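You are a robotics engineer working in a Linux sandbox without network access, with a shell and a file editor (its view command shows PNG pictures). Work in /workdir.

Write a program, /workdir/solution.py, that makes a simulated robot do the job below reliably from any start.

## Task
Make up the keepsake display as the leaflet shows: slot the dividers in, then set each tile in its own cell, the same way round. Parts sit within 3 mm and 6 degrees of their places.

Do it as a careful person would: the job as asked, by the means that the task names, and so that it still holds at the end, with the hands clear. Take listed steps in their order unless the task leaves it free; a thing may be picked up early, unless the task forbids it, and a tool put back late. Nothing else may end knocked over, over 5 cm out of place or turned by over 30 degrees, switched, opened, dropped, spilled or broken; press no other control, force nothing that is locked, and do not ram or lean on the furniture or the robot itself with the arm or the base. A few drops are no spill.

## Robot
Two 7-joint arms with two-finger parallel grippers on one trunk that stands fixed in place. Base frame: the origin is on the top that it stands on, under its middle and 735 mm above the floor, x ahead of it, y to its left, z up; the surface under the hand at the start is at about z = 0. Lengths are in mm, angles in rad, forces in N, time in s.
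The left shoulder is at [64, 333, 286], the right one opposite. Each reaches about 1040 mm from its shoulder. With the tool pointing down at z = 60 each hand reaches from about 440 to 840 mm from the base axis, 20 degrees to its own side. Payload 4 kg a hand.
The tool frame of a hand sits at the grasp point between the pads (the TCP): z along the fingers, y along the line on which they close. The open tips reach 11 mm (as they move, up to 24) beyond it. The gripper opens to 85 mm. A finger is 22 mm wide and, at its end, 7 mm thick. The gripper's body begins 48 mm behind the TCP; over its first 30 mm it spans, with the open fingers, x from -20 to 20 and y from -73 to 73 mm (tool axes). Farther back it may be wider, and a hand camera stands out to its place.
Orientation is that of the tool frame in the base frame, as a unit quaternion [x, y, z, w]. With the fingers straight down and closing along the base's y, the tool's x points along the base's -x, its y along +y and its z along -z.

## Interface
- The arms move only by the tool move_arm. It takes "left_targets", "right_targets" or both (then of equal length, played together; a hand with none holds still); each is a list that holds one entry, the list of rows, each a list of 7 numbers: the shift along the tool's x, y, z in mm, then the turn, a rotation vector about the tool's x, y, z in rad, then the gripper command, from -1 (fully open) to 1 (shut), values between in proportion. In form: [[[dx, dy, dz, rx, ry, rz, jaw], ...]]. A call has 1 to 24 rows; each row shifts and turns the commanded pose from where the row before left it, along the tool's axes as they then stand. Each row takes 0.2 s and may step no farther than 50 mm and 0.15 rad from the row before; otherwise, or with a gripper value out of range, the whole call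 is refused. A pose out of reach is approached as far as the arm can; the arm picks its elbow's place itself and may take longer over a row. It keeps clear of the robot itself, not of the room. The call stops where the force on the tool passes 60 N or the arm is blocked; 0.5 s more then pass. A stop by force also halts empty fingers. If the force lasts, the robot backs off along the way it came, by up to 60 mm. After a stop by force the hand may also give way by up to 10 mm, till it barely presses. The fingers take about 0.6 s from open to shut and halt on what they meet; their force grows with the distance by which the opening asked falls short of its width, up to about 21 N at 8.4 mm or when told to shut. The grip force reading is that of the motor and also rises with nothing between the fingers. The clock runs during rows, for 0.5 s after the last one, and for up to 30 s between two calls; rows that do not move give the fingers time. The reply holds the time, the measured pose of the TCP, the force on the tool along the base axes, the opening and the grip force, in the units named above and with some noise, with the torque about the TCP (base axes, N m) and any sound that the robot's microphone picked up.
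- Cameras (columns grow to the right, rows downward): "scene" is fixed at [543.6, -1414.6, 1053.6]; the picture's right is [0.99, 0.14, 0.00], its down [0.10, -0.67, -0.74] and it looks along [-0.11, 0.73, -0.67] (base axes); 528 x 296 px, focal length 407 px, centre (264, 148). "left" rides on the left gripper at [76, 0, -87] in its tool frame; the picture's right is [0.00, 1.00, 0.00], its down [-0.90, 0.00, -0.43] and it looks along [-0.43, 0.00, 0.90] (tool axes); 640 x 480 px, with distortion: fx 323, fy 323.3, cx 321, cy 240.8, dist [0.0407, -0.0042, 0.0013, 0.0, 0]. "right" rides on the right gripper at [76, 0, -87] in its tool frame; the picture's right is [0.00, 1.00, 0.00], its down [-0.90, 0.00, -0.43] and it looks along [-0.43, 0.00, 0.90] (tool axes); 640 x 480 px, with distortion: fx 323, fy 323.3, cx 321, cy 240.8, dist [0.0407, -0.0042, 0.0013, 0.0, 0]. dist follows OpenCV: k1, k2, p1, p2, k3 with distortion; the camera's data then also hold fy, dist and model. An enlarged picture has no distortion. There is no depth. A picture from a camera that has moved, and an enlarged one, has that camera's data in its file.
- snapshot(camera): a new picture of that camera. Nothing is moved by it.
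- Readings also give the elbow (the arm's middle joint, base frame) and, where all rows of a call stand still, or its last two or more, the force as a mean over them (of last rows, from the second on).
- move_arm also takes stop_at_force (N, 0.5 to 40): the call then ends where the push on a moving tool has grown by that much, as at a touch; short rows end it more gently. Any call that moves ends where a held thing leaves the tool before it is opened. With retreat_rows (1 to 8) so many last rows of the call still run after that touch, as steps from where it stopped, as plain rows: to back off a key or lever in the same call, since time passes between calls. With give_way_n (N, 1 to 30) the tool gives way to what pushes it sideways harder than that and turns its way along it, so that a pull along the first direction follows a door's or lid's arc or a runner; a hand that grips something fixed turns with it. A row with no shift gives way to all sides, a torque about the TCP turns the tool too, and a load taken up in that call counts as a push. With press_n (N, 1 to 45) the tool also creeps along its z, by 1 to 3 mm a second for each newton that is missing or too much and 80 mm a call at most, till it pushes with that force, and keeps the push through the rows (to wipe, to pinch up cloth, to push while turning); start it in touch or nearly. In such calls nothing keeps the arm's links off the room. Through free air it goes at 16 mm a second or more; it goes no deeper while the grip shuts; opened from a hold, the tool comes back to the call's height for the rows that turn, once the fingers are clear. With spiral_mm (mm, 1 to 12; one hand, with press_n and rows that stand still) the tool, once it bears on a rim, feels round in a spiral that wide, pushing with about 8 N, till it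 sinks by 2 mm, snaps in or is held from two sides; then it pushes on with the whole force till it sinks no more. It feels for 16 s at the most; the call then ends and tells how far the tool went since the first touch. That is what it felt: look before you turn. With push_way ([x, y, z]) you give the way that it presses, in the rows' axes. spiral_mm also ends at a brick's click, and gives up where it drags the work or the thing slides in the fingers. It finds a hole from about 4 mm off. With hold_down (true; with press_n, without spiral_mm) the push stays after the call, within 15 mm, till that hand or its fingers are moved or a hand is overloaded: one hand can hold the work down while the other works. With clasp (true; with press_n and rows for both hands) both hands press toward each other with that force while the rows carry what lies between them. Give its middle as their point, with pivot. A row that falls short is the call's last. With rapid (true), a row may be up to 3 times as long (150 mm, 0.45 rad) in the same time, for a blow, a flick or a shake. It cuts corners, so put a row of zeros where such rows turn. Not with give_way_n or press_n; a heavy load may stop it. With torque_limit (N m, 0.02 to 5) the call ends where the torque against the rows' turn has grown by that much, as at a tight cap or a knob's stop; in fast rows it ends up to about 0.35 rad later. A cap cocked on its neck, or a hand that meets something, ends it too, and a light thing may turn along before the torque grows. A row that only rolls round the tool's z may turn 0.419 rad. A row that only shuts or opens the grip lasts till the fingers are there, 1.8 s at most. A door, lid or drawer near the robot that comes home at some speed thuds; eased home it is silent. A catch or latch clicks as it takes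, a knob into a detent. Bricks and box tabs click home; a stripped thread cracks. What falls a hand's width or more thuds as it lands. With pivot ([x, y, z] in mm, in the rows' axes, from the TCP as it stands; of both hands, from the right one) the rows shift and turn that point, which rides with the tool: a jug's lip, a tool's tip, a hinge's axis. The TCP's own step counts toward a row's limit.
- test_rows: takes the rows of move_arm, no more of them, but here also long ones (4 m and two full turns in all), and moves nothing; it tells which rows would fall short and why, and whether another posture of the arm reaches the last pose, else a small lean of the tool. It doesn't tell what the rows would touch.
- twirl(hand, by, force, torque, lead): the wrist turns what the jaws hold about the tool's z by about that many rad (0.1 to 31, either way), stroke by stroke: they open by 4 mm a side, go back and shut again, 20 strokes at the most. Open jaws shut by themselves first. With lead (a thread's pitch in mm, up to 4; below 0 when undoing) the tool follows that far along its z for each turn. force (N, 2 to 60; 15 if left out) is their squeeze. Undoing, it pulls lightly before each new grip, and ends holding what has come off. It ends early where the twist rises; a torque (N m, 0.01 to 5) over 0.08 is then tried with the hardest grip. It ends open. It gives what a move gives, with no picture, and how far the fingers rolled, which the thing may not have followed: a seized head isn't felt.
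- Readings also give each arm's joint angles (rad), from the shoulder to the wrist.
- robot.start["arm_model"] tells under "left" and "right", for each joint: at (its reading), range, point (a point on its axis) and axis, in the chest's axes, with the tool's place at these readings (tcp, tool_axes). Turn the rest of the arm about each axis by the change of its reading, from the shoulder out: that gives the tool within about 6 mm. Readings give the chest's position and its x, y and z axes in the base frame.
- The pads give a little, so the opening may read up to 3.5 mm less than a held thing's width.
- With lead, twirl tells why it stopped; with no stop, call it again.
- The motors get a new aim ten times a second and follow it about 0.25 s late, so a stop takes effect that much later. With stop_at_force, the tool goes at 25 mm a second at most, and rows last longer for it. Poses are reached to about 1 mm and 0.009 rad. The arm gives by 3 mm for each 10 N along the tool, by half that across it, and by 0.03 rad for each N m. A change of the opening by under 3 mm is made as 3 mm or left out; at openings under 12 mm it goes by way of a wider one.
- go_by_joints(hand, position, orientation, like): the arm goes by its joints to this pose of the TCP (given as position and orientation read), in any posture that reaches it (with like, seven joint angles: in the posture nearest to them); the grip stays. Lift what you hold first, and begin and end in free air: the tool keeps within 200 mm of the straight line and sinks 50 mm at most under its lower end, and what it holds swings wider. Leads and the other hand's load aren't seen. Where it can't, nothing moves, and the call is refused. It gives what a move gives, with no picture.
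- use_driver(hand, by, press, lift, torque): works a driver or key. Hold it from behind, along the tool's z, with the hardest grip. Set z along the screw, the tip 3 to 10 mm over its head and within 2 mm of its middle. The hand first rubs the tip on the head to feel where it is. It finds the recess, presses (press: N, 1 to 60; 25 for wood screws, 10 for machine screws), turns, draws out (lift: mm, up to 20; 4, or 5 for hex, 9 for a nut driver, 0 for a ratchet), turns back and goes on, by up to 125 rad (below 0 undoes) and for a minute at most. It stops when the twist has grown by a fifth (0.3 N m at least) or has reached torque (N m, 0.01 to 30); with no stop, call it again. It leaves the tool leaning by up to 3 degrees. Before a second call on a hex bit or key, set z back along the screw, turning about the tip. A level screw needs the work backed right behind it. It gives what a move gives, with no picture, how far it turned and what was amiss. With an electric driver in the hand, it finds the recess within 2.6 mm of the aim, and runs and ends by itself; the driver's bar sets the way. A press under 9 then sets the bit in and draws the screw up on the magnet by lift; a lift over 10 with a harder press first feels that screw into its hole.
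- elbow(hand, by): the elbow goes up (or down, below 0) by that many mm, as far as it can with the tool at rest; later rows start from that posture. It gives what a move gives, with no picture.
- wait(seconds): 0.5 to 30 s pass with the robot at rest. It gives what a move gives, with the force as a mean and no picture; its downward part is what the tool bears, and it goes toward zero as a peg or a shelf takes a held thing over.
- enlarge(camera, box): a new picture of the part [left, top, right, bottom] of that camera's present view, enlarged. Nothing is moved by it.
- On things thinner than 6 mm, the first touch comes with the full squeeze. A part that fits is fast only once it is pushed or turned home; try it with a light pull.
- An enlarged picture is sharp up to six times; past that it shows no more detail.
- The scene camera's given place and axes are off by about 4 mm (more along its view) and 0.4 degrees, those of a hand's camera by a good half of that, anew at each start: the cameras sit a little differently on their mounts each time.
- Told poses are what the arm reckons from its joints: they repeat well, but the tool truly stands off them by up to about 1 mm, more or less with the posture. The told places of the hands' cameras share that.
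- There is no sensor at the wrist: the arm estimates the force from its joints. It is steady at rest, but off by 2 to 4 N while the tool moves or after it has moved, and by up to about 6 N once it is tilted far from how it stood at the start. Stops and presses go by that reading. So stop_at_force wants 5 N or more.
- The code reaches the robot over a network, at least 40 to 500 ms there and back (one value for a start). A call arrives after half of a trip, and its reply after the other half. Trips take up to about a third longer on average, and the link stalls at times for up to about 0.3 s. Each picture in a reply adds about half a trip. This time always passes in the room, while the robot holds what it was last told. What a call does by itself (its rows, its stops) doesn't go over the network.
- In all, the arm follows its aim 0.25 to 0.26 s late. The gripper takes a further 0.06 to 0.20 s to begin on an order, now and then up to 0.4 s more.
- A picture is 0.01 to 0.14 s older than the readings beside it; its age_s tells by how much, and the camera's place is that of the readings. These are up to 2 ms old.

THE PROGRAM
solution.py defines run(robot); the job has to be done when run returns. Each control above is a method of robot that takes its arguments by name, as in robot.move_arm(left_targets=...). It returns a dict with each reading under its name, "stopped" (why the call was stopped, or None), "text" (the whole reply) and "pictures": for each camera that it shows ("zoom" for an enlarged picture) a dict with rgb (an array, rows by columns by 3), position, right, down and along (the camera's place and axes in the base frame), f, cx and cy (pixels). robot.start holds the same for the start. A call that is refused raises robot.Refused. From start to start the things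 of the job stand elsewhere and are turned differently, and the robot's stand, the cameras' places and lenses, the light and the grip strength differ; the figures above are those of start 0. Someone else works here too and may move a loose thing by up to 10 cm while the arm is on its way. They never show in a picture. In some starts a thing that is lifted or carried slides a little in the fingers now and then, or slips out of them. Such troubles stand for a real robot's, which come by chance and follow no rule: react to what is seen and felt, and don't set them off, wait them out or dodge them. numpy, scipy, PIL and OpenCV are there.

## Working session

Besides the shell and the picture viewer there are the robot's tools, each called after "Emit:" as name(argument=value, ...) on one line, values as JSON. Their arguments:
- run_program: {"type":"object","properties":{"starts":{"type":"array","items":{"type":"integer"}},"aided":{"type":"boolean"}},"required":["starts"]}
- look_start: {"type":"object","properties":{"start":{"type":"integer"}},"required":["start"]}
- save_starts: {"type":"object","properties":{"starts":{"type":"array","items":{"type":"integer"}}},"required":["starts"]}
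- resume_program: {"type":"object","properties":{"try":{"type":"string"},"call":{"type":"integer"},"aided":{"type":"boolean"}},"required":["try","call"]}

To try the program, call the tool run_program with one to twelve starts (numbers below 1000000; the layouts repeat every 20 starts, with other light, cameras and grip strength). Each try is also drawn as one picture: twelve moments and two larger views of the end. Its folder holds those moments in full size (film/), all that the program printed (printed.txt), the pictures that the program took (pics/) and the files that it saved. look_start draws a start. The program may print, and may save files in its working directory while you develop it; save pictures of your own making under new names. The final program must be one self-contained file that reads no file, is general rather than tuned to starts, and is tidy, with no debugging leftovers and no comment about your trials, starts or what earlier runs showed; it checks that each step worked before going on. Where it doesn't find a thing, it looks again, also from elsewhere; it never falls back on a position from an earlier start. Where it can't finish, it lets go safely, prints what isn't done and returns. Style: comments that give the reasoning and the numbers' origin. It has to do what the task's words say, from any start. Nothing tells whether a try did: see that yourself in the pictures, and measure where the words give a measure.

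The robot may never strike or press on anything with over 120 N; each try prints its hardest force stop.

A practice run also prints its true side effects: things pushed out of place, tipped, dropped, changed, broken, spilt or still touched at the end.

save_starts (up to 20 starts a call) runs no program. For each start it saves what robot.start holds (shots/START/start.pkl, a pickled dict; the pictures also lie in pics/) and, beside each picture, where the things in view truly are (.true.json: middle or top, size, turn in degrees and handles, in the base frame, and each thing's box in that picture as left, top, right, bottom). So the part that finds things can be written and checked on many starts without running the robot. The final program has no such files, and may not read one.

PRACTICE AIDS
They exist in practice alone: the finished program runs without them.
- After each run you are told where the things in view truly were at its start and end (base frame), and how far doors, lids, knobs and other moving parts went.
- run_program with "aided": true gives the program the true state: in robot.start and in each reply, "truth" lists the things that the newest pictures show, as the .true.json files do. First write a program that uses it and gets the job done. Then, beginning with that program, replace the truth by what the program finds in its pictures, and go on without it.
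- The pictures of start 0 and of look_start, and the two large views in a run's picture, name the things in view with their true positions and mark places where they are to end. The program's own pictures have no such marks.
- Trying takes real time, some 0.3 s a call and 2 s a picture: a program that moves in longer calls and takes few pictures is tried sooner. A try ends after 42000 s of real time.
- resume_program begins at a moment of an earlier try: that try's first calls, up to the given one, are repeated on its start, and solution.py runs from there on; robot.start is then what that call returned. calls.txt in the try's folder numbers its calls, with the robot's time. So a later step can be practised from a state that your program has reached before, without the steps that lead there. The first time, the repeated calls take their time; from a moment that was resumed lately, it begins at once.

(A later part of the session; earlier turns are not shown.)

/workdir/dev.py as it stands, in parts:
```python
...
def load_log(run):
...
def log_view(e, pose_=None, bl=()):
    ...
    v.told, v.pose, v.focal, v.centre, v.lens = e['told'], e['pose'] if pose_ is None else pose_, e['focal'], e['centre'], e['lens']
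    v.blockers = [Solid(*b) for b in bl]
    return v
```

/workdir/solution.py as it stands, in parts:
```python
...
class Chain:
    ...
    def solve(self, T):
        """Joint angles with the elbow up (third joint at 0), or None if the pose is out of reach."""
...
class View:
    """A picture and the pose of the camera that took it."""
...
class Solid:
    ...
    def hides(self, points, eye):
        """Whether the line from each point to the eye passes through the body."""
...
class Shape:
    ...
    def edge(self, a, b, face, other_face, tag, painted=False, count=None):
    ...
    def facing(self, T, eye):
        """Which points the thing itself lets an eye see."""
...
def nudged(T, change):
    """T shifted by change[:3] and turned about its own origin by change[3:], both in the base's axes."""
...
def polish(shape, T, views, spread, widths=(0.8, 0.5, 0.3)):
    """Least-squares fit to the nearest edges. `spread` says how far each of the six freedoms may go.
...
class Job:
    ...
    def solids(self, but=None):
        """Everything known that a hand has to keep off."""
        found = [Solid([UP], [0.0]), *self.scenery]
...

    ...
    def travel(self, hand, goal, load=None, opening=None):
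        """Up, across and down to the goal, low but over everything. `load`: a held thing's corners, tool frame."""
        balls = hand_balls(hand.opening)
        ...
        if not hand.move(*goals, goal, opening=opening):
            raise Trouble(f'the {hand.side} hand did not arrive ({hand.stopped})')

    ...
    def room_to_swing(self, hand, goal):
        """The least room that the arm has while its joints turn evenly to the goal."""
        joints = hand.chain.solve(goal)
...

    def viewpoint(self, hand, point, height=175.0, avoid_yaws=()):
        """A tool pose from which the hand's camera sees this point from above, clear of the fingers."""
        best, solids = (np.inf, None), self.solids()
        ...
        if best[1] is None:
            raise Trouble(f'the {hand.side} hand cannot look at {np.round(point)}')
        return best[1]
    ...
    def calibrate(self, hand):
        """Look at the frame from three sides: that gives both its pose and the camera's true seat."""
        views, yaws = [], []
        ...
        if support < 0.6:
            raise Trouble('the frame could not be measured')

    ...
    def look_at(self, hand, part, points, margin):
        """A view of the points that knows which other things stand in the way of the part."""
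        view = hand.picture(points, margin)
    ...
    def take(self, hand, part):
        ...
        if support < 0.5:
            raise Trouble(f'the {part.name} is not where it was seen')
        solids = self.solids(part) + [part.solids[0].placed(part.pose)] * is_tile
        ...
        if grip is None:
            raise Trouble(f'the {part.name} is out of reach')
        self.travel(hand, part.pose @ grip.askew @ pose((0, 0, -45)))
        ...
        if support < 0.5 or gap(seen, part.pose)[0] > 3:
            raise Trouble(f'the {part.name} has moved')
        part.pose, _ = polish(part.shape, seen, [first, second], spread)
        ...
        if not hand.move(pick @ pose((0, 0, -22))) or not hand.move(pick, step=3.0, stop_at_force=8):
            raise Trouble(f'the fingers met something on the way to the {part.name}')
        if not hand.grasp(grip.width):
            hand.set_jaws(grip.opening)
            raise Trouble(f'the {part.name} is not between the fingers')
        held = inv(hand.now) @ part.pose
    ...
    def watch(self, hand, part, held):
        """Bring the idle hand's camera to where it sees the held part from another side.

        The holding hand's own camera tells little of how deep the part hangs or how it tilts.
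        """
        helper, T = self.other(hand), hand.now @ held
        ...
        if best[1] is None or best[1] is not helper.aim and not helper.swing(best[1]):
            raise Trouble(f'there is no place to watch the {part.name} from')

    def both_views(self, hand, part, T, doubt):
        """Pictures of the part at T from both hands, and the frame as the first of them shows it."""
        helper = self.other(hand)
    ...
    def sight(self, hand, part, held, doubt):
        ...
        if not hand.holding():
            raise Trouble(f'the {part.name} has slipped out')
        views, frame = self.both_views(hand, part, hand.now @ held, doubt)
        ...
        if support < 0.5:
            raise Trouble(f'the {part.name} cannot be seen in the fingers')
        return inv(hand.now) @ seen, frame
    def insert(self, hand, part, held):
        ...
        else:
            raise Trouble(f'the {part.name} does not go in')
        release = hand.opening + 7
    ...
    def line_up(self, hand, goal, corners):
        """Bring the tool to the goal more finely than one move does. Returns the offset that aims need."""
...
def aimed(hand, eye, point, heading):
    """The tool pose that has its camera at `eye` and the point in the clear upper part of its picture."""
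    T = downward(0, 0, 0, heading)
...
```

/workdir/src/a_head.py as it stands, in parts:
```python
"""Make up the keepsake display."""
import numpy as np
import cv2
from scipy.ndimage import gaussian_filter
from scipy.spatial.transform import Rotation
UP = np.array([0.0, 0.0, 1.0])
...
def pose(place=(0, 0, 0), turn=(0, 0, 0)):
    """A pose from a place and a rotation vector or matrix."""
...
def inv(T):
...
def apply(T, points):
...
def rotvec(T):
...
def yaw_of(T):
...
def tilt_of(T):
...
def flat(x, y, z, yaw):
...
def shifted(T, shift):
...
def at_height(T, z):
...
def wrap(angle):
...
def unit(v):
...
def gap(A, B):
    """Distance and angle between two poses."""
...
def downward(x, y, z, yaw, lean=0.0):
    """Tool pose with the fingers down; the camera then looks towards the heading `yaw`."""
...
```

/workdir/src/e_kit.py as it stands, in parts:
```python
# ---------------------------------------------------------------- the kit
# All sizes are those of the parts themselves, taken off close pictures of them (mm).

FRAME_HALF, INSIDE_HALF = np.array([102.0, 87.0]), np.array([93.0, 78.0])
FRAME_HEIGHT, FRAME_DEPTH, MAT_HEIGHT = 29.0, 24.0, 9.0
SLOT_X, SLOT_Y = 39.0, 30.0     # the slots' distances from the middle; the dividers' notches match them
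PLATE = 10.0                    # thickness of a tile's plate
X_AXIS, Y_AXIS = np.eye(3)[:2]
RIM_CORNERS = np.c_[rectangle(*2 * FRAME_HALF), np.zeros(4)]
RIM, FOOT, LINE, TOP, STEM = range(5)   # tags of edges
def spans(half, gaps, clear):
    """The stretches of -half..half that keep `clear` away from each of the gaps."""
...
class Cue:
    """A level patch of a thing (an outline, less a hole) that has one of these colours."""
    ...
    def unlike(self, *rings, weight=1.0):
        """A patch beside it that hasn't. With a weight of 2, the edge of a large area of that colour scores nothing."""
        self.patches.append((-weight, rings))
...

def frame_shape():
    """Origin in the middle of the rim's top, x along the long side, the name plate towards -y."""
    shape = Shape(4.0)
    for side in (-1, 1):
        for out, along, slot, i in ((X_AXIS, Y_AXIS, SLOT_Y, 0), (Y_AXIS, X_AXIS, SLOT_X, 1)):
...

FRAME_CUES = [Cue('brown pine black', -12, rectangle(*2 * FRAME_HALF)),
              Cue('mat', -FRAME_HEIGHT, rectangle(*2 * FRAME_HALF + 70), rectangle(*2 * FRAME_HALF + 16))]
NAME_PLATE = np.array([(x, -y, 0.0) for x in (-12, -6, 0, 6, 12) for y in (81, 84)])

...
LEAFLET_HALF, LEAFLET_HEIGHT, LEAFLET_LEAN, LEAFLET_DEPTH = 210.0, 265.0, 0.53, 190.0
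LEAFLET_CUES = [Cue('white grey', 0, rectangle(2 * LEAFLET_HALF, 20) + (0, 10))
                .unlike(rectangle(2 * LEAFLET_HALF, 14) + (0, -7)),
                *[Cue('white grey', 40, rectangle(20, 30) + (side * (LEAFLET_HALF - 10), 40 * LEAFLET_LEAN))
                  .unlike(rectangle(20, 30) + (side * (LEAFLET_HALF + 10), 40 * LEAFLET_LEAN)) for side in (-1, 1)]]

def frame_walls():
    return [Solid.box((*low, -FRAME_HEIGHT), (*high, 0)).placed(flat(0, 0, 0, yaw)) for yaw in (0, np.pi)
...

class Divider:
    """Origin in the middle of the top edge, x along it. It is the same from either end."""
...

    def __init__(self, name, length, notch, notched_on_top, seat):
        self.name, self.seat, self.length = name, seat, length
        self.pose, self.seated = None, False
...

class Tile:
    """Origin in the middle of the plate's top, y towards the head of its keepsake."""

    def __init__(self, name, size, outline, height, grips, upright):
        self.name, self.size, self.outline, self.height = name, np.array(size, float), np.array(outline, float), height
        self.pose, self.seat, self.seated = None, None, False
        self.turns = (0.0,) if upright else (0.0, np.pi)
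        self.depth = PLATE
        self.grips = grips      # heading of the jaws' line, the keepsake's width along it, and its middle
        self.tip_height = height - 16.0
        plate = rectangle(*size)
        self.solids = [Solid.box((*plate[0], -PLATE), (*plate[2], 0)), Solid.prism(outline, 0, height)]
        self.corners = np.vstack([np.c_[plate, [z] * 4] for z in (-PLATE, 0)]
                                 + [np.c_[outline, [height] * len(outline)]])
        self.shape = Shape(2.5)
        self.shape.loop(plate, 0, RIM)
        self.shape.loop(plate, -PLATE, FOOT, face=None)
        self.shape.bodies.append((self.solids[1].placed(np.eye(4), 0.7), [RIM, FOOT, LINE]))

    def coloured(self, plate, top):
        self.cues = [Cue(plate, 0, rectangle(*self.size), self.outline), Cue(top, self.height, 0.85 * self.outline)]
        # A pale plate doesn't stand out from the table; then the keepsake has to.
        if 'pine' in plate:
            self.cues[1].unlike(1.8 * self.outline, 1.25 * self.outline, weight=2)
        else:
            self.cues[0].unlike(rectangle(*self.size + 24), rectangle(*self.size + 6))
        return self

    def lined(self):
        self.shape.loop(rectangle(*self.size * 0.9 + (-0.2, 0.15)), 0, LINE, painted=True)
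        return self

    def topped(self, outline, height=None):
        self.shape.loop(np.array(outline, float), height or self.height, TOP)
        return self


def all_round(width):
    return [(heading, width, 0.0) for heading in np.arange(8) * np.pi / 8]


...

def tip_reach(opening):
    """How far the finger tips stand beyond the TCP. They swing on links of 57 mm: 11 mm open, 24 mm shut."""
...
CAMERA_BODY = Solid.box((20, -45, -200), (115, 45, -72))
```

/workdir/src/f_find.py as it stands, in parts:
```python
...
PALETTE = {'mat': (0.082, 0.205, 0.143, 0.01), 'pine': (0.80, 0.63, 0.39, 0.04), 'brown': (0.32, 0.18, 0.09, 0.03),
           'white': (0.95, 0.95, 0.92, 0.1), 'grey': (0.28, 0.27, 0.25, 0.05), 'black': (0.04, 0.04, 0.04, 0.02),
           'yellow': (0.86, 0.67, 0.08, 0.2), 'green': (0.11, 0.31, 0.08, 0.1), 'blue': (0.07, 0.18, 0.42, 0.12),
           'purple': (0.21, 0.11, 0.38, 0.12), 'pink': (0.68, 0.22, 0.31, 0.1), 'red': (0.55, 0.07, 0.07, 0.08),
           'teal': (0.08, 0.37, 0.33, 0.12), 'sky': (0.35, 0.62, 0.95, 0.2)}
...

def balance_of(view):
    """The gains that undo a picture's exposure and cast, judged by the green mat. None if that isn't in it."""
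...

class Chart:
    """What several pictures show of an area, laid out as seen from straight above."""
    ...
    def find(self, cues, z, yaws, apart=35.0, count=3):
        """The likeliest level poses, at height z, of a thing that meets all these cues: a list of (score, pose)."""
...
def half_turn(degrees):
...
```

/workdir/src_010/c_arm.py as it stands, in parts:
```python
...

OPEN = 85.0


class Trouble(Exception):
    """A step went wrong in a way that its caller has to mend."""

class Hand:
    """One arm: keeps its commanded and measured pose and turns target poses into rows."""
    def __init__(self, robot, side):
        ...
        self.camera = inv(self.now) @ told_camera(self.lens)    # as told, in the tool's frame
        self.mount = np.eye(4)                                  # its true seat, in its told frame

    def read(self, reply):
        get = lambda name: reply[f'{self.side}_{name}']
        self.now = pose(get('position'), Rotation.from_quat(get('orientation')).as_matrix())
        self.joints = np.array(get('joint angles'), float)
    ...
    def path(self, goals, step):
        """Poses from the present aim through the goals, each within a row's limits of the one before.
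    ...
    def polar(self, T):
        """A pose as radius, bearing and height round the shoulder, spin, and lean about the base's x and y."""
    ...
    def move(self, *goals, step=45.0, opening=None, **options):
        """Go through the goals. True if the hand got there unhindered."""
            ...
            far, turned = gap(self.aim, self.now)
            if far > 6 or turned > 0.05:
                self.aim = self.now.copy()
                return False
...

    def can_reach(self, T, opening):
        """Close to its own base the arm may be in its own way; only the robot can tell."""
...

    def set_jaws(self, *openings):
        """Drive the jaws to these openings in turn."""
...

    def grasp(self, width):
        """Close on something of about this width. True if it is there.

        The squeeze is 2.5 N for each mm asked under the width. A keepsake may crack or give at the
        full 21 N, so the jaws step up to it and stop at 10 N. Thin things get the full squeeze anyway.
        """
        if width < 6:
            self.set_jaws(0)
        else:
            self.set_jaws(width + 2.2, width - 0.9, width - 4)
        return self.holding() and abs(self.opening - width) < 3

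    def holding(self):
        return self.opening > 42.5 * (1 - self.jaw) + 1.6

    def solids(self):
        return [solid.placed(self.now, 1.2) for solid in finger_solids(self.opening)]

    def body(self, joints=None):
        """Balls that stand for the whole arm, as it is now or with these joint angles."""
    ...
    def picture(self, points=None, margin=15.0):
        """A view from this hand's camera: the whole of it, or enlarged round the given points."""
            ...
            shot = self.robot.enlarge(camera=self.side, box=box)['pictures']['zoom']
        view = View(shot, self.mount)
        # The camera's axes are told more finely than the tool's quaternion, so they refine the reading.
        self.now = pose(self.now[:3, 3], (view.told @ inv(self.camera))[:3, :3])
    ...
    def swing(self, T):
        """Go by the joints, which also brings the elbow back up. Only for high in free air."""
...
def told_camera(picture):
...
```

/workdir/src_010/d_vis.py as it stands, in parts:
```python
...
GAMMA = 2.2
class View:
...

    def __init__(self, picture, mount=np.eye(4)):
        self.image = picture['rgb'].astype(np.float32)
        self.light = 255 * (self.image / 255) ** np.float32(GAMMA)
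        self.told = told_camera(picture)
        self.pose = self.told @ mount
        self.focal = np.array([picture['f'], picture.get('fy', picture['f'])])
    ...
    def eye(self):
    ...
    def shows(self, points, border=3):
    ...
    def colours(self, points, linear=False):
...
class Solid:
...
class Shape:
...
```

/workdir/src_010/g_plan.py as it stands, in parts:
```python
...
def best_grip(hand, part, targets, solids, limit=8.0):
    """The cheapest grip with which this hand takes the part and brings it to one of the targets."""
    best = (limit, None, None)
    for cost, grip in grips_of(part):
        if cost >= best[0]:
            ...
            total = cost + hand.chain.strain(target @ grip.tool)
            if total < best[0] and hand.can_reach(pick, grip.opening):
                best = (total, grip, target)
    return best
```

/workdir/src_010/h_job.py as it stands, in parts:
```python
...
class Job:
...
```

```bash
cd /workdir && python3 - <<'E'
s=open('src/e_kit.py').read()
a=s.index("class Tile:"); b=s.index("def tip_reach")
s=s[:a]+'''class Tile:
    """Origin in the middle of the plate's top, y towards the head of its keepsake."""

    turns = (0.0, np.pi)
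    depth = PLATE

    def __init__(self, name, size, outline, height, grips):
        self.name, self.size, self.outline, self.height = name, np.array(size, float), np.array(outline, float), height
        self.pose, self.seat, self.seated, self.head = None, None, False, None
        self.grips = grips      # heading of the jaws' line, the keepsake's width along it, and its middle
        self.tip_height = height - 16.0
        plate = rectangle(*size)
        self.solids = [Solid.box((*plate[0], -PLATE), (*plate[2], 0)), Solid.prism(outline, 0, height)]
        self.corners = np.vstack([np.c_[plate, [z] * 4] for z in (-PLATE, 0)]
                                 + [np.c_[outline, [height] * len(outline)]])
        self.shape = Shape(2.5)
        self.shape.loop(plate, 0, RIM)
        self.shape.loop(plate, -PLATE, FOOT, face=None)
        self.shape.bodies.append((self.solids[1].placed(np.eye(4), 0.7), [RIM, FOOT, LINE]))

    def coloured(self, plate, top):
        self.cues = [Cue(plate, 0, rectangle(*self.size), self.outline), Cue(top, self.height, 0.85 * self.outline)]
        # A pale plate doesn't stand out from the table; then the keepsake has to.
        if 'pine' in plate:
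            self.cues[1].unlike(1.8 * self.outline, 1.25 * self.outline, weight=2)
        else:
            self.cues[0].unlike(rectangle(*self.size + 24), rectangle(*self.size + 6))
        return self

    def lined(self):
        """It has a white line painted round its plate."""
        self.shape.loop(rectangle(*self.size * 0.9 + (-0.2, 0.15)), 0, LINE, painted=True)
        return self

    def topped(self, *outlines):
        """These edges show on top of its keepsake."""
        for outline in outlines:
            self.shape.loop(np.array(outline, float), self.height, TOP)
        return self

    def headed(self, colour, spots, height=None):
        """It has a right way round: these spots have this colour, and those opposite them haven't."""
        self.head, self.turns = (colour, np.c_[spots, [height or self.height] * len(spots)]), (0.0,)
        return self


def all_round(width):
    return [(heading, width, 0.0) for heading in np.arange(8) * np.pi / 8]


def rays(angles, lengths):
    return np.c_[np.cos(angles), np.sin(angles)] * np.reshape(lengths, (-1, 1))


def make_kit():
    """The dividers and tiles in the leaflet's order, each with its seat in the frame's axes."""
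    dividers = [Divider('long divider', 192, SLOT_X, True, flat(0, y, 0, 0)) for y in (SLOT_Y, -SLOT_Y)]
    dividers += [Divider('short divider', 162, SLOT_Y, False, flat(x, 0, 0, np.pi / 2)) for x in (-SLOT_X, SLOT_X)]

    points = np.pi / 2 + np.arange(10) * np.pi / 5
    star = rays(points, [15.0, 8.4] * 5)
    house = [(-11, -14), (11, -14), (11, 3), (0, 15), (-11, 3)]
    lobe = [(11.5, -1.3), (13.3, 1.7), (13.7, 4.3), (13.2, 7), (11.5, 9.6), (9, 11.2), (6.2, 11.6), (3.5, 11)]
    heart = [(0, -13), *lobe, (0, 8.5), *[(-x, y) for x, y in lobe[::-1]]]
    petals = rays(np.add.outer(np.arange(7) * 2 * np.pi / 7, (0.74, 0.84, 0.94)).ravel(), 12.8)
    across, along = 0.0, np.pi / 2
    # The rows of the leaflet's plan "from above", from the back of the frame to its name plate.
    rows = [
        [Tile('cotton reel', (50, 44), circle(12), 28, all_round(24))
         .coloured('yellow', 'pine').lined().topped(circle(12)),
         Tile('house', (72, 44), house, 24, [(across, 22, 0), (along, 29, 0.5)])
         .coloured('green', 'white pine red').lined().topped(house).headed('red', [(0, -8), (0, -10), (0, -12)]),
         Tile('thimble', (50, 44), circle(9.5), 26, all_round(19))
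         .coloured('purple', 'grey white black').lined()],
        # A star is held by one point against the two opposite ones, a heart by its point against its lobes.
        [Tile('star', (50, 54), star, 24, [(a, 27.1, 1.4) for a in points[::2]])
         .coloured('blue sky', 'yellow').lined().topped(star).headed('yellow', 0.75 * star[::2]),
         Tile('photo', (72, 54), rectangle(46, 34), 24, [(along, 34, 0), (across, 46, 0)])
         .coloured('white pine', 'sky blue').topped(rectangle(42, 30), rectangle(45.5, 33.6))
         .headed('sky', [(x, y) for x in range(-18, 19, 6) for y in (11, 13)]),
         Tile('heart', (50, 54), heart, 24, [(along, 24.6, -0.7), (across, 27.4, 0)])
         .coloured('white', 'red').topped(heart).headed('red', [(-9.5, 7), (-7, 9), (7, 9), (9.5, 7)])],
        [Tile('rose', (50, 44), circle(14), 23, all_round(24))
         .coloured('pink', 'grey white').lined().headed('grey', petals, 19),
         Tile('toy block', (72, 44), rectangle(24, 24), 24, [(across, 24, 0), (along, 24, 0)])
         .coloured('red', 'pine white blue sky').lined().topped(rectangle(18, 18), circle(4.8, 12)),
         Tile('cork', (50, 44), circle(12), 29, all_round(24))
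         .coloured('teal', 'brown pine').lined()]]
    # Each cell is 2 mm larger than its tile, and the dividers between them are 4 mm thick.
    for row, y in zip(rows, (55, 0, -55)):
        for tile, x in zip(row, (-67, 0, 67)):
            tile.seat = flat(x, y, PLATE - FRAME_DEPTH, 0)
    return dividers, [tile for row in rows for tile in row]


'''+s[b:]
open('src/e_kit.py','w').write(s)
s=open('src/f_find.py').read()
a=s.index("def balance_of"); b=s.index("class Chart")
s=s[:a]+'''def balance_of(light, otherwise=None):
    """The gains that undo a picture's exposure and cast, judged by the green mat if enough of that is in it."""
    pixels = light[::2, ::2].reshape(-1, 3)
    red, green, blue = pixels.T
    mat = pixels[(green > 1.5 * red) & (green > 1.1 * blue) & (green < 2.3 * blue) & (green > 4)]
    if len(mat) > len(pixels) * (0.005 if otherwise is None else 0.1):
        return PALETTE['mat'][:3] / np.median(mat, 0)
    return np.full(3, 0.5 / np.median(green)) if otherwise is None else otherwise


'''+s[b:]+'''

HALF_TURN = flat(0, 0, 0, np.pi)


def way_round(head, T, views):
    """Above 0 if a thing's head is where pose T has it, below 0 if it is opposite."""
    colour, spots = head
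    hue = lambda light: unit(np.maximum(light, 1e-3) ** (1 / GAMMA))
    here, opposite, votes = apply(T, spots), apply(T @ HALF_TURN, spots), [np.zeros(1)]
    for view in views:
        seen = hue(view.colours(np.stack([here, opposite]), True) * view.balance)
        miss = np.linalg.norm(seen - hue(np.array(PALETTE[colour][:3])), axis=2)
        votes.append((miss[1] - miss[0])[view.shows(here) & view.shows(opposite)])
    return np.concatenate(votes).mean()


def measure_tile(tile, view):
    """A tile's pose in one close view, from a rough place. Returns it with the share of edges borne out.

    It may lie on the table or the mat, or lean on the mat's edge or on anything that it has fallen on,
    and its plate is nearly square: so the fit starts from many poses that all look alike from the camera.
    """
    z = tile.pose[2, 3]
    _, rough = Chart([view], at_height(tile.pose, 0), (60, 60), 1.5).find(tile.cues, z, half_turn(5))[0]
    spread, best = freedom(2.5, 3, 0.08, 0.07), (0.0, tile.pose)
    for guess in (rough, tile.pose):
        for tilt, heights in ((0.0, (10, 19, 30, 48)), (0.22, (15, 26)), (0.45, (20, 34))):
            seeds = [pose(view.eye + (guess[:3, 3] - view.eye) * (view.eye[2] - height) / (view.eye[2] - z),
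                          tilt * np.array([np.cos(axis), np.sin(axis), 0])) @ flat(0, 0, 0, yaw_of(guess) + quarter)
                     for height in heights for axis in np.arange(8 if tilt else 1) * np.pi / 4
                     for quarter in (0, np.pi / 2)]
            found = sorted((search(tile.shape, seed, [view], spread, 7) for seed in seeds), key=lambda f: -f[1])
            for T, _ in found[:2]:
                for turn in (np.eye(4), HALF_TURN) if tile.head else (np.eye(4),):
                    fitted, support = fit(tile.shape, T @ turn, [view], spread / 2, 4)
                    best = max(best, (support, fitted), key=lambda f: f[0])
            if best[0] > 0.7:
                return best[::-1]
    return best[::-1]
'''
open('src/f_find.py','w').write(s)
s=open('src/d_vis.py').read()
s=s.replace("def __init__(self, picture, mount=np.eye(4)):","def __init__(self, picture, mount=np.eye(4), balance=None):")
s=s.replace("        self.told = told_camera(picture)\n","        self.balance = balance_of(self.light, balance)\n        self.told = told_camera(picture)\n")
open('src/d_vis.py','w').write(s)
s=open('dev.py').read()
s=s.replace("    v.blockers = [Solid(*b) for b in bl]\n","    v.blockers = [Solid(*b) for b in bl]; v.balance = e['balance'] if 'balance' in e else balance_of(v.light, bal)\n").replace("bl=()):","bl=(), bal=None):")
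open('dev.py','w').write(s)
E
cat > s12.py <<'E'
from sv import *
_,tiles=make_kit(); rng=np.random.default_rng(int(sys.argv[1]) if len(sys.argv)>1 else 0)
for t in tiles:
    out=[]; t0=time.time()
    for r in (10,1,2,3,5,6):
        pics,fits=load_log(f'010_start{r}'); bal=log_view(pics[4]).balance
        fs=[f for f in fits if f['part']==t.name and f['s']>.5 and len(f['n'])==1]
        if not fs: continue
        f=fs[0]; v=log_view(pics[f['n'][0]],f['poses'][0],f['bl'][0],bal); T=f['T']
        t.pose=flat(*(T[:2,3]+rng.normal(0,5,2)),16,yaw_of(T)+rng.normal(0,.2)+rng.integers(4)*np.pi/2)
        S,su=measure_tile(t,v); w=way_round(t.head,S,[v]) if t.head else 0
        if w<0: S=S@HALF_TURN
        e=min([gap(T@flat(0,0,0,a),S) for a in t.turns],key=lambda g:g[1])
        out.append('%.2f/%.2f %.1f %.1f%s|'%(su,f['s'],e[0],np.degrees(e[1]),' w%.3f'%w if t.head else ''))
    print('%-8s'%t.name[:8],*out,'%.1fs'%(time.time()-t0))
E
python3 s12.py
```

```text
cotton r 0.87/0.87 0.0 0.0| 0.83/0.83 0.0 0.0| 0.88/0.88 0.0 0.0| 0.82/0.82 0.0 0.0| 0.79/0.79 0.0 0.0| 0.85/0.85 0.0 0.0| 2.2s
house    0.82/0.81 0.0 0.0 w0.273| 0.88/0.88 0.0 0.0 w0.286| 0.88/0.88 0.0 0.0 w0.277| 0.80/0.80 0.0 0.0 w0.282| 0.75/0.75 0.0 0.0 w0.257| 0.80/0.80 0.0 0.0 w0.300| 7.4s
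thimble  0.83/0.83 0.0 0.0| 0.74/0.74 0.0 0.1| 0.76/0.76 0.0 0.0| 0.71/0.72 0.0 0.0| 0.77/0.77 0.0 0.0| 0.71/0.65 1.2 2.3| 2.1s
star     0.75/0.75 0.0 0.0 w0.289| 0.72/0.72 0.0 0.0 w0.234| 0.78/0.78 0.0 0.0 w0.336| 0.76/0.76 0.0 0.0 w0.271| 0.74/0.74 0.0 0.0 w0.280| 0.71/0.70 0.0 0.0 w0.275| 3.1s
photo    0.82/0.82 0.0 0.0 w-0.187| 0.82/0.82 0.0 0.0 w0.233| 0.85/0.85 0.0 0.0 w0.228| 0.83/0.83 0.0 0.0 w0.192| 0.75/0.75 0.1 0.0 w0.266| 0.89/0.89 0.0 0.0 w0.252| 6.6s
heart    0.86/0.86 0.0 0.0 w0.319| 0.88/0.88 0.0 0.0 w0.245| 0.88/0.88 0.0 0.0 w0.251| 0.89/0.89 0.0 0.0 w0.296| 0.77/0.77 0.0 0.0 w0.281| 0.88/0.88 0.0 0.0 w0.273| 2.1s
rose     0.89/0.89 0.0 0.0 w-0.037| 0.85/0.85 0.1 1.0 w-0.037| 0.85/0.85 0.0 0.0 w-0.040| 0.89/0.89 0.0 0.0 w-0.017| 0.86/0.86 0.1 0.5 w-0.042| 0.89/0.89 0.0 0.1 w0.044| 2.3s
toy bloc 0.79/0.80 0.0 0.0| 0.82/0.82 0.0 0.0| 0.77/0.77 0.0 0.0| 0.80/0.80 0.0 0.0| 0.74/0.74 0.0 0.0| 2.3s
cork     0.82/0.82 0.0 0.0| 0.74/0.75 0.0 0.1| 0.76/0.76 0.0 0.0| 0.81/0.81 0.0 0.0| 0.78/0.78 0.0 0.0| 1.7s
```

```bash
cd /workdir && cat > s13.py <<'E'
from sv import *
class R: pass
rng=np.random.default_rng(1)
LF=F@pose((0,170,-38))
t0=time.time(); worst=[]
for s in range(20):
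    r=R(); r.start=pickle.load(open(f'shots/{s}/start.pkl','rb')); j=Job(r); j.frame=F
    for h in j.hands: h.frame=F
    j.scenery=[Solid([(0,-.88,.47),(1,0,0),(-1,0,0),UP],[5,230,230,270]).placed(LF), Solid([(0,-1,0)],[-190]).placed(LF)]
    truth={}
    for f in glob.glob(f'shots/{s}/pics/*.true.json'):
        for t in json.load(open(f))['things']: truth[t['name']]=t
    for d,p in zip(j.dividers,[(159,-138),(110,-187),(209,-88),(258,-39)]): d.pose=flat(*p,33,-np.pi/4)
    for t in j.tiles: t.pose=tile_truth({k:v for k,v in truth.items() if 'tile' in k},t)
    out=[]
    for p in (j.parts if s==0 else j.tiles):
        if p.pose is None: out.append('  ?  '); continue
        sol=j.solids(p)+[p.solids[0].placed(p.pose)]*isinstance(p,Tile)
        c=[best_grip(h,p,j.seats(h,p),sol)[0] for h in j.hands]; out.append('%.1f/%.1f'%tuple(c))
    print(s,*out)
print(time.time()-t0)
E
python3 s13.py
```

```text
0 0.1/1.3 0.1/8.0 0.0/0.3 1.5/0.0 3.5/0.0 8.0/0.0 8.0/0.0 2.6/0.1 8.0/0.0 8.0/0.0 8.0/0.8 8.0/2.4 8.0/0.0
1 3.5/0.0 8.0/0.3 8.0/0.0 8.0/0.1 8.0/0.0 8.0/0.0 8.0/2.1 8.0/0.1 3.9/0.0
2 8.0/0.1 8.0/0.0 8.0/0.1 2.6/0.1 8.0/0.0 8.0/0.0 8.0/0.6 8.0/0.1 2.0/0.0
3 2.1/0.2 8.0/0.0 8.0/0.0 5.6/0.1 8.0/0.0 8.0/0.0 8.0/0.6 8.0/0.1 0.8/0.0
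4 8.0/0.0 8.0/0.0 8.0/0.0 2.0/0.1 8.0/0.0 8.0/0.0 8.0/0.4 8.0/0.1 0.9/0.0
5 8.0/0.0 8.0/0.1 8.0/0.7 2.6/0.1 1.9/0.8 8.0/0.0 8.0/2.2 8.0/0.1 3.7/0.0
6 3.4/0.1 8.0/0.2 8.0/0.0 2.3/0.1 8.0/0.0 8.0/0.6 8.0/1.0 8.0/0.1 3.3/0.0
7 8.0/0.0 8.0/0.0 8.0/0.7 8.0/0.1 8.0/0.0 8.0/0.1 8.0/0.3 8.0/0.1 3.1/0.0
8 8.0/0.0 8.0/1.0 8.0/0.0 2.6/0.1 8.0/0.0 8.0/0.0 8.0/2.8 8.0/0.1 3.7/0.0
9 8.0/0.0 8.0/0.0 8.0/0.0 1.8/0.1 8.0/0.0 8.0/0.3 8.0/0.3 8.0/0.1 8.0/0.0
10 8.0/0.0 8.0/1.5 8.0/0.0 4.4/0.1 8.0/0.0 8.0/0.0 8.0/0.5 8.0/0.1 3.7/0.0
11 8.0/0.0 8.0/0.0 8.0/0.1 2.6/0.1 8.0/0.0 2.1/0.3 8.0/0.2 8.0/0.5 3.7/0.0
12 8.0/0.0 8.0/0.1 8.0/0.0 2.6/0.1 5.0/0.1 8.0/0.0 8.0/0.3 8.0/0.1 4.2/0.0
13 8.0/0.0 8.0/0.0 8.0/0.0 8.0/0.1 8.0/0.0 8.0/0.0 8.0/0.3 8.0/0.4 2.7/0.0
14 8.0/0.0 8.0/0.1 8.0/0.4 5.3/0.1 2.0/0.3 8.0/0.0 8.0/0.2 8.0/2.2 8.0/0.0
15 8.0/0.0 8.0/0.0 8.0/0.0 2.8/0.1 8.0/0.0 3.2/0.6 8.0/2.9 8.0/0.1 2.4/0.0
16 8.0/0.0 8.0/0.1 8.0/0.5 8.0/0.1 8.0/0.3 8.0/0.0 8.0/1.9 8.0/0.1 3.3/0.0
17 1.6/0.2 8.0/0.0 8.0/0.0 8.0/0.1 8.0/0.0 8.0/0.0 8.0/0.7 8.0/1.2 2.5/0.0
18 8.0/0.0 8.0/0.0 8.0/0.0 2.6/0.1 8.0/0.2 8.0/0.0 8.0/2.4 8.0/0.1 2.8/0.0
19 8.0/0.0 8.0/0.0 8.0/0.0 3.2/0.1 8.0/0.3 8.0/0.0 8.0/0.6 8.0/0.1 3.5/0.0
8.636787414550781
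```

```bash
cd /workdir && cp -r src src_ctx3a && python3 - <<'E'
s=open('src/c_arm.py').read()
s=s.replace("""        self.mount = np.eye(4)                                  # its true seat, in its told frame
""","""        self.mount = np.eye(4)                                  # its true seat, in its told frame
        self.balance = None                                     # its colour gains in its last picture
        self.frame = None                                       # the frame's pose as this hand measures it
        self.strength = 32.0                                    # the full squeeze (N), until one has been read
""")
s=s.replace("""            if far > 6 or turned > 0.05:
""","""            if far > 6 or turned > 0.05 or 'commanded pose is now the measured' in str(self.stopped):
""")
a=s.index("    def can_reach"); b=s.index("    def set_jaws")
s=s[:a]+'''    def line_up(self, goal, points):
        """Bring these points of the tool over where the goal has them, more finely than one move does."""
        self.move(goal, step=8.0)
        for _ in range(3):
            if self.stopped or np.abs(apply(self.now, points) - apply(goal, points))[:, :2].max() < 0.65:
                break
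            # Half of the miss is put down to a lasting error, which all later moves then make up for.
            self.aim = shifted(self.aim, 0.5 * (self.now - self.aim)[:3, 3] * (1, 1, 0))
            # The arm passes over changes of aim under a millimetre, so the hand bobs up and comes anew.
            self.move(shifted(goal, (0, 0, 3)), goal)
        return not self.stopped and gap(self.now, goal)[0] < 4

'''+s[b:]
a=s.index("    def grasp"); b=s.index("    def solids")
s=s[:a]+'''    def grasp(self, width):
        """Close on something of about this width. True if it is there.

        The squeeze is about a tenth of the full one for each mm asked under the width. A keepsake may
        crack under the full squeeze, so the jaws step up to it and stop at 10 to 12 N. Thin things get
        the full squeeze anyway, which tells how strong it is.
        """
        if width < 6:
            self.set_jaws(0)
            self.strength = self.grip_force if self.holding() else self.strength
        else:
            last = width - np.clip(110 / max(self.strength, 1), 3.1, 4.0)
            self.set_jaws(last + 6.2, last + 3.1, last)
        return self.holding() and abs(self.opening - width) < 3

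    def holding(self):
        return self.opening > 42.5 * (1 - self.jaw) + 1.2

'''+s[b:]
s=s.replace("        view = View(shot, self.mount)\n","        view = View(shot, self.mount, self.balance)\n        self.balance = view.balance\n")
open('src/c_arm.py','w').write(s)

s=open('src/g_plan.py').read()
s=s.replace("if total < best[0] and hand.can_reach(pick, grip.opening):","if total < best[0]:")
s=s.replace("    best = (limit, None, None)\n","    best = (limit, None)\n").replace("best = (total, grip, target)","best = (total, grip)")
s=s.replace('''"""The cheapest grip with which this hand takes the part and brings it to one of the targets."""''','''"""The cheapest grip with which this hand takes the part and brings it to one of the targets: (cost, grip)."""''')
open('src/g_plan.py','w').write(s)

s=open('src/e_kit.py').read()
s=s.replace("unlike(1.8 * self.outline, 1.25 * self.outline, weight=2)","unlike(2.1 * self.outline, 1.45 * self.outline, weight=4)")
s=s.replace("With a weight of 2, the edge of a large area of that colour scores nothing.","With a weight over 2, the edge of a large area of that colour scores nothing.")
s=s.replace('''def frame_shape():
    """Origin in the middle of the rim's top, x along the long side, the name plate towards -y."""
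    shape = Shape(4.0)
''','''def frame_shape(dividers=()):
    """Origin in the middle of the rim's top, x along the long side, the name plate towards -y."""
    shape = Shape(4.0)
    for divider in dividers:
        for a, b in spans(divider.length / 2 - 6, (-divider.notch, divider.notch), 5):
            for y in (-divider.THICK / 2, divider.THICK / 2):
                shape.edge(*apply(divider.seat, [(a, y, 0), (b, y, 0)]), UP, UP, RIM)
''')
s=s.replace("self.name, self.seat, self.length = name, seat, length","self.name, self.seat, self.length, self.notch = name, seat, length, notch")
s=s.replace("    turns = (0.0, np.pi)\n\n    def __init__(self, name, length","    turns, head = (0.0, np.pi), None\n\n    def __init__(self, name, length")
s=s.replace("NAME_PLATE = np.array([(x, -y, 0.0) for x in (-12, -6, 0, 6, 12) for y in (81, 84)])","NAME_PLATE = ('yellow', np.array([(x, -y, 0.0) for x in (-12, -6, 0, 6, 12) for y in (81, 84)]))")
s=s.replace("FRAME_CUES = [","BOARD_CUES = [Cue('mat', 0, rectangle(*2 * BOARD_HALF))]\nFRAME_CUES = [")
s=s.replace("FRAME_HEIGHT, FRAME_DEPTH, MAT_HEIGHT = 29.0, 24.0, 9.0\n","FRAME_HEIGHT, FRAME_DEPTH = 29.0, 24.0\nBOARD_HALF, MAT_HEIGHT = np.array([420.0, 160.0]), 9.0      # the green board, which holds the frame in its middle\n")
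s=s.replace('''def frame_walls():''','''def leaflet_solids():
    """The leaflet with some room round it, and all that lies behind its stand, which backs on a wall."""
    face = unit((0, -1, LEAFLET_LEAN))
    return [Solid([face, X_AXIS, -X_AXIS, UP], [3, LEAFLET_HALF + 20, LEAFLET_HALF + 20, LEAFLET_HEIGHT + 3]),
            Solid([-Y_AXIS], [-LEAFLET_DEPTH])]


def frame_walls():''')
open('src/e_kit.py','w').write(s)
s=open('src/f_find.py').read()
s=s.replace("(0.0, (10, 19, 30, 48))","(0.0, (10, 19, 26, 48))")
open('src/f_find.py','w').write(s)
E
cat > src/h_job.py <<'E'


# ---------------------------------------------------------------- the job

TALLEST = 50.0      # no loose part stands higher over the table
HIGH = 360.0        # from here the fingers clear the leaflet
# Where a hand waits, near its own shoulder and out of the other's way: radius, bearing, height.
PARKED = {'left': (280, np.radians(-40), 340), 'right': (400, np.radians(-50), 320)}
# Places to look down on, along and across the board. The first four show all of it and the table round it.
LOOKOUTS = ((0, 0), (-270, 0), (310, 0), (150, -150), (200, 90), (-150, -150), (420, -130), (0, -220), (-60, 90))
CLEAR_SIGHT = unit((0, -0.15, 1))       # in a hand camera's axes: the part of its picture that the fingers leave free


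def aimed(hand, eye, point, heading):
    """The tool pose that has its camera at `eye` and the point in the clear upper part of its picture."""
    T = downward(0, 0, 0, heading)
    sight = (T @ hand.camera)[:3, :3] @ CLEAR_SIGHT
    wanted = unit(point - eye)
    T = pose(turn=unit(np.cross(sight, wanted)) * np.arccos(np.clip(sight @ wanted, -1, 1))) @ T
    return shifted(T, eye - apply(T, hand.camera[:3, 3]))


def apart(A, B):
    return np.linalg.norm((A - B)[:2, 3])


class Job:
    def __init__(self, robot):
        self.robot = robot
        self.left, self.right = self.hands = Hand(robot, 'left'), Hand(robot, 'right')
        self.dividers, self.tiles = make_kit()
        self.parts = self.dividers + self.tiles
        self.frame, self.frame_shape = None, frame_shape()
        self.scenery = []       # the leaflet and the wall
        self.holders = []       # where the dividers stood: their holders stay there
        self.held = None        # the pose, in its tool's frame, of the part that a hand has taken

    def other(self, hand):
        return self.left if hand is self.right else self.right

    def solids(self, but=None):
        """Everything known that a hand has to keep off."""
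        found = [Solid([UP], [0.0]), *self.scenery]
        if self.frame is not None:
            found += [wall.placed(self.frame) for wall in frame_walls()]
        for part in self.parts:
            if part is not but and part.pose is not None:
                found += [solid.placed(part.pose) for solid in part.solids]
        return found

    # ------------------------------------------------------------ getting about

    def travel(self, hand, goal, load=None, opening=None):
        """Up, across and down to the goal, low but over everything. `load`: a held thing's corners, tool frame."""
        balls = hand_balls(hand.opening)
        lowest = balls[:, :3] if load is None else np.vstack([balls[:, :3], load])
        way = hand.path([at_height(goal, hand.aim[2, 3])], 45.0)
        needed = TALLEST + 14 + max(T[2, 3] - apply(T, lowest)[:, 2].min() for T in [hand.aim, *way])
        while self.scenery and needed < HIGH - 30 and min(
                clearance(at_height(T, needed), OPEN, self.scenery[:1]) for T in way[:-1] or way) < 5:
            needed += 30
        goals = [at_height(hand.aim, needed)] if hand.aim[2, 3] < needed - 1 else []
        goals += [at_height(goal, needed)] if goal[2, 3] < needed - 1 else []
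        other = self.other(hand).body()
        postures = [hand.chain.solve(T) for T in hand.path([*goals, goal], 45.0)[::-3]]
        if any(joints is not None and room_between(hand.body(joints), other) < 30 for joints in postures):
            self.park(self.other(hand))
        if not hand.move(*goals, goal, opening=opening):
            raise Trouble(f'the {hand.side} hand did not arrive ({hand.stopped})')

    def park(self, hand):
        radius, bearing, z = PARKED[hand.side]
        x, y = hand.chain.shoulder[:2] + radius * np.array([np.cos(bearing), np.sin(bearing)])
        goal = downward(x, y, z, bearing + np.pi)
        if gap(goal, hand.now)[0] > 10:
            hand.move(at_height(hand.aim, max(hand.aim[2, 3], 200)), opening=OPEN)
            if self.room_to_swing(hand, goal) < 10 or not hand.swing(goal):
                hand.move(at_height(hand.aim, z), goal)

    def room_to_swing(self, hand, goal):
        """The least room that the arm has while its joints turn evenly to the goal."""
        joints = hand.chain.solve(goal)
        if joints is None:
            return -np.inf
        solids, other = [Solid([UP], [TALLEST]), *self.scenery], self.other(hand).body()
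        bodies = [hand.body(between) for between in np.linspace(hand.joints, joints, 7)[1:]]
        return min(min(room_to(balls, solids), room_between(balls, other)) for balls in bodies)

    def straighten(self, hand):
        """In straight moves the elbow drifts aside; the plans are made for an elbow that is up."""
        if abs(hand.joints[2]) > 0.35:
            hand.move(at_height(hand.aim, max(hand.aim[2, 3], 160)))
            hand.swing(hand.aim)

    def viewpoint(self, hand, point, height=175.0, avoid_yaws=()):
        """A tool pose from which the hand's camera sees this point from above, clear of the fingers."""
        best, solids = (np.inf, None), self.solids()
        options = [(abs(lean) * 2 + (off - 55) / 150 + 3 * sum(abs(wrap(yaw - y)) < 1.0 for y in avoid_yaws),
                    yaw, off, lean) for yaw in np.arange(12) * np.pi / 6 for off in (55, 100, 145)
                   for lean in (0, -0.25, 0.25) if abs(np.arctan2(off, height) + lean - 0.35) < 0.42]
        for cost, yaw, off, lean in sorted(options):
            if cost >= best[0]:
                break
            T = downward(0, 0, 0, yaw, lean)
            eye = point + (-off * np.cos(yaw), -off * np.sin(yaw), height)
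            T = shifted(T, eye - apply(T, hand.camera[:3, 3]))
            cost += hand.chain.strain(T) + 0.1 * abs(wrap(yaw_of(T @ inv(hand.aim))))
            if cost < best[0]:
                cost += crowding(clearance(T, OPEN, solids), 25.0)
            if cost < best[0]:
                best = (cost, T)
        if best[1] is None:
            raise Trouble(f'the {hand.side} hand cannot look at {np.round(point)}')
        return best[1]

    def overlook(self, point, height=430.0):
        """A wide view of this point of the table from high above it, by the nearer hand."""
        hand = min(self.hands, key=lambda h: np.linalg.norm(point[:2] - h.chain.shoulder[:2]))
        point, best = np.array([*point[:2], 0.0]), (np.inf, None)
        out = point[:2] - hand.chain.shoulder[:2]
        for reach in np.clip(np.linalg.norm(out), 330, 560) - np.array([0, 60, 120]):
            eye = np.array([*hand.chain.shoulder[:2] + reach * unit(out), height])
            for heading in np.arange(12) * np.pi / 6:
                T = aimed(hand, eye, point, heading)
                cost = (hand.chain.strain(T) + 0.1 * abs(wrap(yaw_of(T @ inv(hand.aim))))
                        + np.linalg.norm(eye[:2] - point[:2]) / 200 + crowding(clearance(T, OPEN, self.solids()), 30))
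                best = min(best, (cost, T), key=lambda option: option[0])
        if best[1] is not None:
            self.straighten(hand)
            self.travel(hand, best[1], opening=OPEN)
        return hand.picture()

    # ------------------------------------------------------------ finding things

    def find_frame(self):
        """Find the board from afar, then the frame and the leaflet from above it."""
        views = [View(self.robot.snapshot(camera='scene')['pictures']['scene'])]
        reach = Chart(views + [hand.picture() for hand in self.hands], pose((400, 0, 0)), (900, 1100), 12)
        _, board = reach.find(BOARD_CUES, MAT_HEIGHT, half_turn(6))[0]
        for place in LOOKOUTS:
            views.append(self.overlook(apply(board, (*place, 0))))
            chart = Chart(views[1:], board, (600, 450), 5)
            score, frame = chart.find(FRAME_CUES, MAT_HEIGHT + FRAME_HEIGHT, half_turn(3))[0]
            frame, _ = fit(self.frame_shape, frame, views[1:], freedom(6, 0.1, 0.001, 0.04), 12)
            way = way_round(NAME_PLATE, frame, views[1:])
            sureness, leaflet = Chart(views, frame, (550, 450), 5).find(LEAFLET_CUES, 0, 2 * half_turn(1.5))[0]
            if score > 0.75 and abs(way) > 0.03 and sureness > 0.47:
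                self.frame = frame if way > 0 else frame @ HALF_TURN
                self.scenery = [solid.placed(leaflet) for solid in leaflet_solids()]
                return
        raise Trouble('the frame and the leaflet were not found')

    def calibrate(self, hand):
        """Look at the frame from three sides: that gives both its pose and the camera's true seat."""
        yaws = []
        for height in (200.0, 230.0, 185.0):
            views = []
            for _ in range(3):
                T = self.viewpoint(hand, self.frame[:3, 3], height, yaws[-2:])
                yaws.append(hand.polar(T)[3])
                self.travel(hand, T)
                views.append(hand.picture(apply(self.frame, RIM_CORNERS), 12))
            guess, _ = fit(self.frame_shape, self.frame, views[:1], freedom(6, 2, 0.001, 0.03), 12)
            frame, mount, support = fit_with_mount(self.frame_shape, at_height(guess, self.frame[2, 3]), views,
                                                   np.eye(4), freedom(8, 0.3, 0.002, 0.05))
            if support > 0.6:
                self.frame, hand.frame, hand.mount = frame, frame, mount
                return
        raise Trouble('the frame could not be measured')

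    def survey(self, wanted, near=None):
        """Look over the table, first round the point `near`, till the wanted parts are found."""
        places = [apply(self.frame, (*place, 0)) for place in LOOKOUTS]
        if near is not None:
            places = [near, *sorted(places, key=lambda place: np.linalg.norm(place - near))]
        views = []
        for place in places:
            views.append(self.overlook(place))
            views[-1].blockers += [self.scenery[0], *[wall.placed(self.frame, 2) for wall in frame_walls()]]
            # A fair likeness counts only once so much has been seen that no better one is to be expected.
            if near is not None or len(views) >= 4:
                self.spot_parts(views, 0.35 if len(views) >= 4 else 0.55)
                if all(part.pose is not None for part in wanted):
                    return

    def spot_parts(self, views, least):
        """Note where the loose parts show. The best likenesses come first, and no two parts share a place."""
        chart, found = Chart(views, self.frame, BOARD_HALF + (200, 240), 3), []
        for part in self.parts:
            if not part.seated:
                is_tile = isinstance(part, Tile)
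                # A tile's plate has its top 10 mm over the table or 19 mm, on the mat.
                z, step, floor = (16, 10, least) if is_tile else (MAT_HEIGHT + part.depth, 2, 0.55)
                found += [(score, part, T) for score, T in chart.find(part.cues, z, half_turn(step))
                          if score > (floor if part.pose is None else 0.55)]
        noted = []
        for _, part, T in sorted(found, key=lambda option: -option[0]):
            taken = [other.pose for other in self.parts if other is not part and other.pose is not None]
            refuted = sum(apart(T, place) < 20 for place in part.missed) > 2
            if part not in noted and not refuted and all(apart(T, place) > 25 for place in taken):
                part.pose = T
                noted.append(part)

    def see_frame(self, view, frame, hiding, doubt):
        """The frame's pose in this one view, from a guess that is good to `doubt` mm unless it has been nudged."""
        kept = view.blockers
        view.blockers = kept + hiding
        found, support = polish(self.frame_shape, frame, [view], freedom(doubt, doubt / 2, 0.001, doubt / 200))
        moved, better = fit(self.frame_shape, frame, [view], freedom(2.5, doubt / 2, 0.001, 0.01), 6)
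        view.blockers = kept
        return moved if better > support + 0.1 else found

    def look_at(self, hand, part, points, margin):
        """A view of the points that knows which other things stand in the way of the part."""
        view = hand.picture(points, margin)
        for other in self.tiles:
            if other is not part and other.pose is not None:
                view.blockers.append(other.solids[1].placed(other.pose, 0.7))
        return view

    def walls(self, frame, but=None):
        """The frame's walls and the dividers that are in."""
        return ([wall.placed(frame, -0.3) for wall in frame_walls()]
                + [d.solids[0].placed(frame @ d.seat) for d in self.dividers if d.seated and d is not but])

    def measure(self, hand, part):
        """Look at a part from close by and note its pose. Returns the view."""
        self.straighten(hand)
        T = self.viewpoint(hand, part.pose[:3, 3], avoid_yaws=part.looked_from[-2:])
        part.looked_from.append(hand.polar(T)[3])
        self.travel(hand, T, opening=OPEN)
        view = self.look_at(hand, part, apply(part.pose, part.corners), 28)
        view.blockers += self.walls(hand.frame, part)
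        if isinstance(part, Tile):
            seen, support = measure_tile(part, view)
        else:
            seen, support = fit(part.shape, part.pose, [view], freedom(4, 0.5, 0.002, 0.03), 9)
        if support < 0.55:
            part.missed.append(part.pose)
            raise Lost(f'the {part.name} is not where it was seen')
        part.pose = seen if part.head is None or way_round(part.head, seen, [view]) > 0 else seen @ HALF_TURN
        return view

    # ------------------------------------------------------------ taking a part

    def seats(self, frame, part):
        return [frame @ part.seat @ flat(0, 0, 0, turn) for turn in part.turns]

    def sits(self, frame, part):
        """Whether a part is in its place, by a closer measure than the 3 mm and 6 degrees that are asked."""
        offs = [inv(seat) @ part.pose for seat in self.seats(frame, part)]
        size = np.abs(part.corners).max()
        return any(np.linalg.norm(off[:3, 3]) < 2.5 and np.linalg.norm(rotvec(off)) < min(0.085, 2.5 / size)
                   for off in offs)

    def in_the_way(self, part):
        return self.solids(part) + [part.solids[0].placed(part.pose)] * isinstance(part, Tile)

    def choose_hand(self, part):
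        """The hand that has the easier job with this part, else the nearer one."""
        solids = self.in_the_way(part)
        return min(self.hands, key=lambda hand: (best_grip(hand, part, self.seats(hand.frame, part), solids)[0],
                                                 np.linalg.norm(part.pose[:3, 3] - hand.chain.shoulder)))

    def free_places(self, part):
        """Poses in which the part could stand on the bare mat, those nearest to the frame first."""
        solids, places = self.solids(part)[1:] + self.holders, []
        underside = part.corners[part.corners[:, 2] == -part.depth]
        points = np.vstack([np.linspace(a, b, 7) for a in underside for b in underside])
        for u, v, turn in itertools.product(range(-360, 361, 40), range(-120, 121, 40), range(0, 360, 45)):
            T = flat(u, v, part.depth - FRAME_HEIGHT, np.radians(turn))
            spread = np.abs(apply(T, points)[:, :2])
            if (spread < BOARD_HALF - 8).all() and (spread > FRAME_HALF + 30).any(1).all():
                if room_to(np.c_[apply(self.frame @ T, points), [0] * len(points)], solids) > 15:
                    places.append((np.hypot(u, v) + 40 * abs(wrap(np.radians(turn))), self.frame @ T))
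        return [T for _, T in sorted(places, key=lambda place: place[0])]

    def take(self, hand, part, first):
        """Take the part that the view `first` has shown, and lift it off."""
        solids = self.in_the_way(part)
        _, grip = best_grip(hand, part, self.seats(hand.frame, part), solids)
        if grip is None:
            # No one grip does for both ends of the way: the part will be set down and taken anew.
            _, grip = best_grip(hand, part, self.free_places(part)[:40], solids, 12.0)
        if grip is None:
            raise Trouble(f'the {part.name} is out of reach')
        self.travel(hand, part.pose @ grip.askew @ pose((0, 0, -45)))
        second = self.look_at(hand, part, apply(part.pose, part.corners), 20)
        second.blockers += self.walls(hand.frame, part)
        spread = freedom(3, 2, 0.08, 0.05) if isinstance(part, Tile) else freedom(3, 0.5, 0.002, 0.03)
        seen, support = fit(part.shape, part.pose, [second], spread / 2, 4)
        if support < 0.45 or gap(seen, part.pose)[0] > 3.5:
            raise Lost(f'the {part.name} has moved')
        part.pose, _ = polish(part.shape, seen, [first, second], spread)
        if part.head and way_round(part.head, part.pose, [first, second]) < 0:
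            raise Trouble(f'it is not clear which way round the {part.name} lies')
        pick = part.pose @ grip.askew
        hand.set_jaws(grip.opening)
        if not hand.line_up(pick @ pose((0, 0, -22)), [(0, 0, 0)]) or not hand.move(pick, step=3.0, stop_at_force=8):
            raise Lost(f'the fingers met something on the way to the {part.name}')
        if not hand.grasp(grip.width):
            hand.set_jaws(grip.opening)
            raise Lost(f'the {part.name} is not between the fingers')
        # The pads centre the part between them and set it square to them.
        found, expected = inv(hand.now) @ part.pose, inv(grip.tool)
        self.held, part.pose = pose((found[0, 3], expected[1, 3], found[2, 3]), expected[:3, :3]), None
        hand.move(shifted(hand.aim, (0, 0, 16)), step=6.0)

    def let_go(self, hand, part):
        """Open the jaws a little, draw them off the part, and open them fully above it."""
        part.pose, self.held = hand.now @ self.held, None
        hand.set_jaws(hand.opening + RELEASE)
        hand.move(hand.aim @ pose((0, 0, -20)), step=8.0)
        hand.move(shifted(hand.aim, (0, 0, 35)), opening=OPEN)

    def put_down(self, hand, part):
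        """Stand the held part on a free place of the mat, from where it can be taken anew."""
        solids, best = self.solids(), (np.inf, None)
        for rank, T in enumerate(self.free_places(part)):
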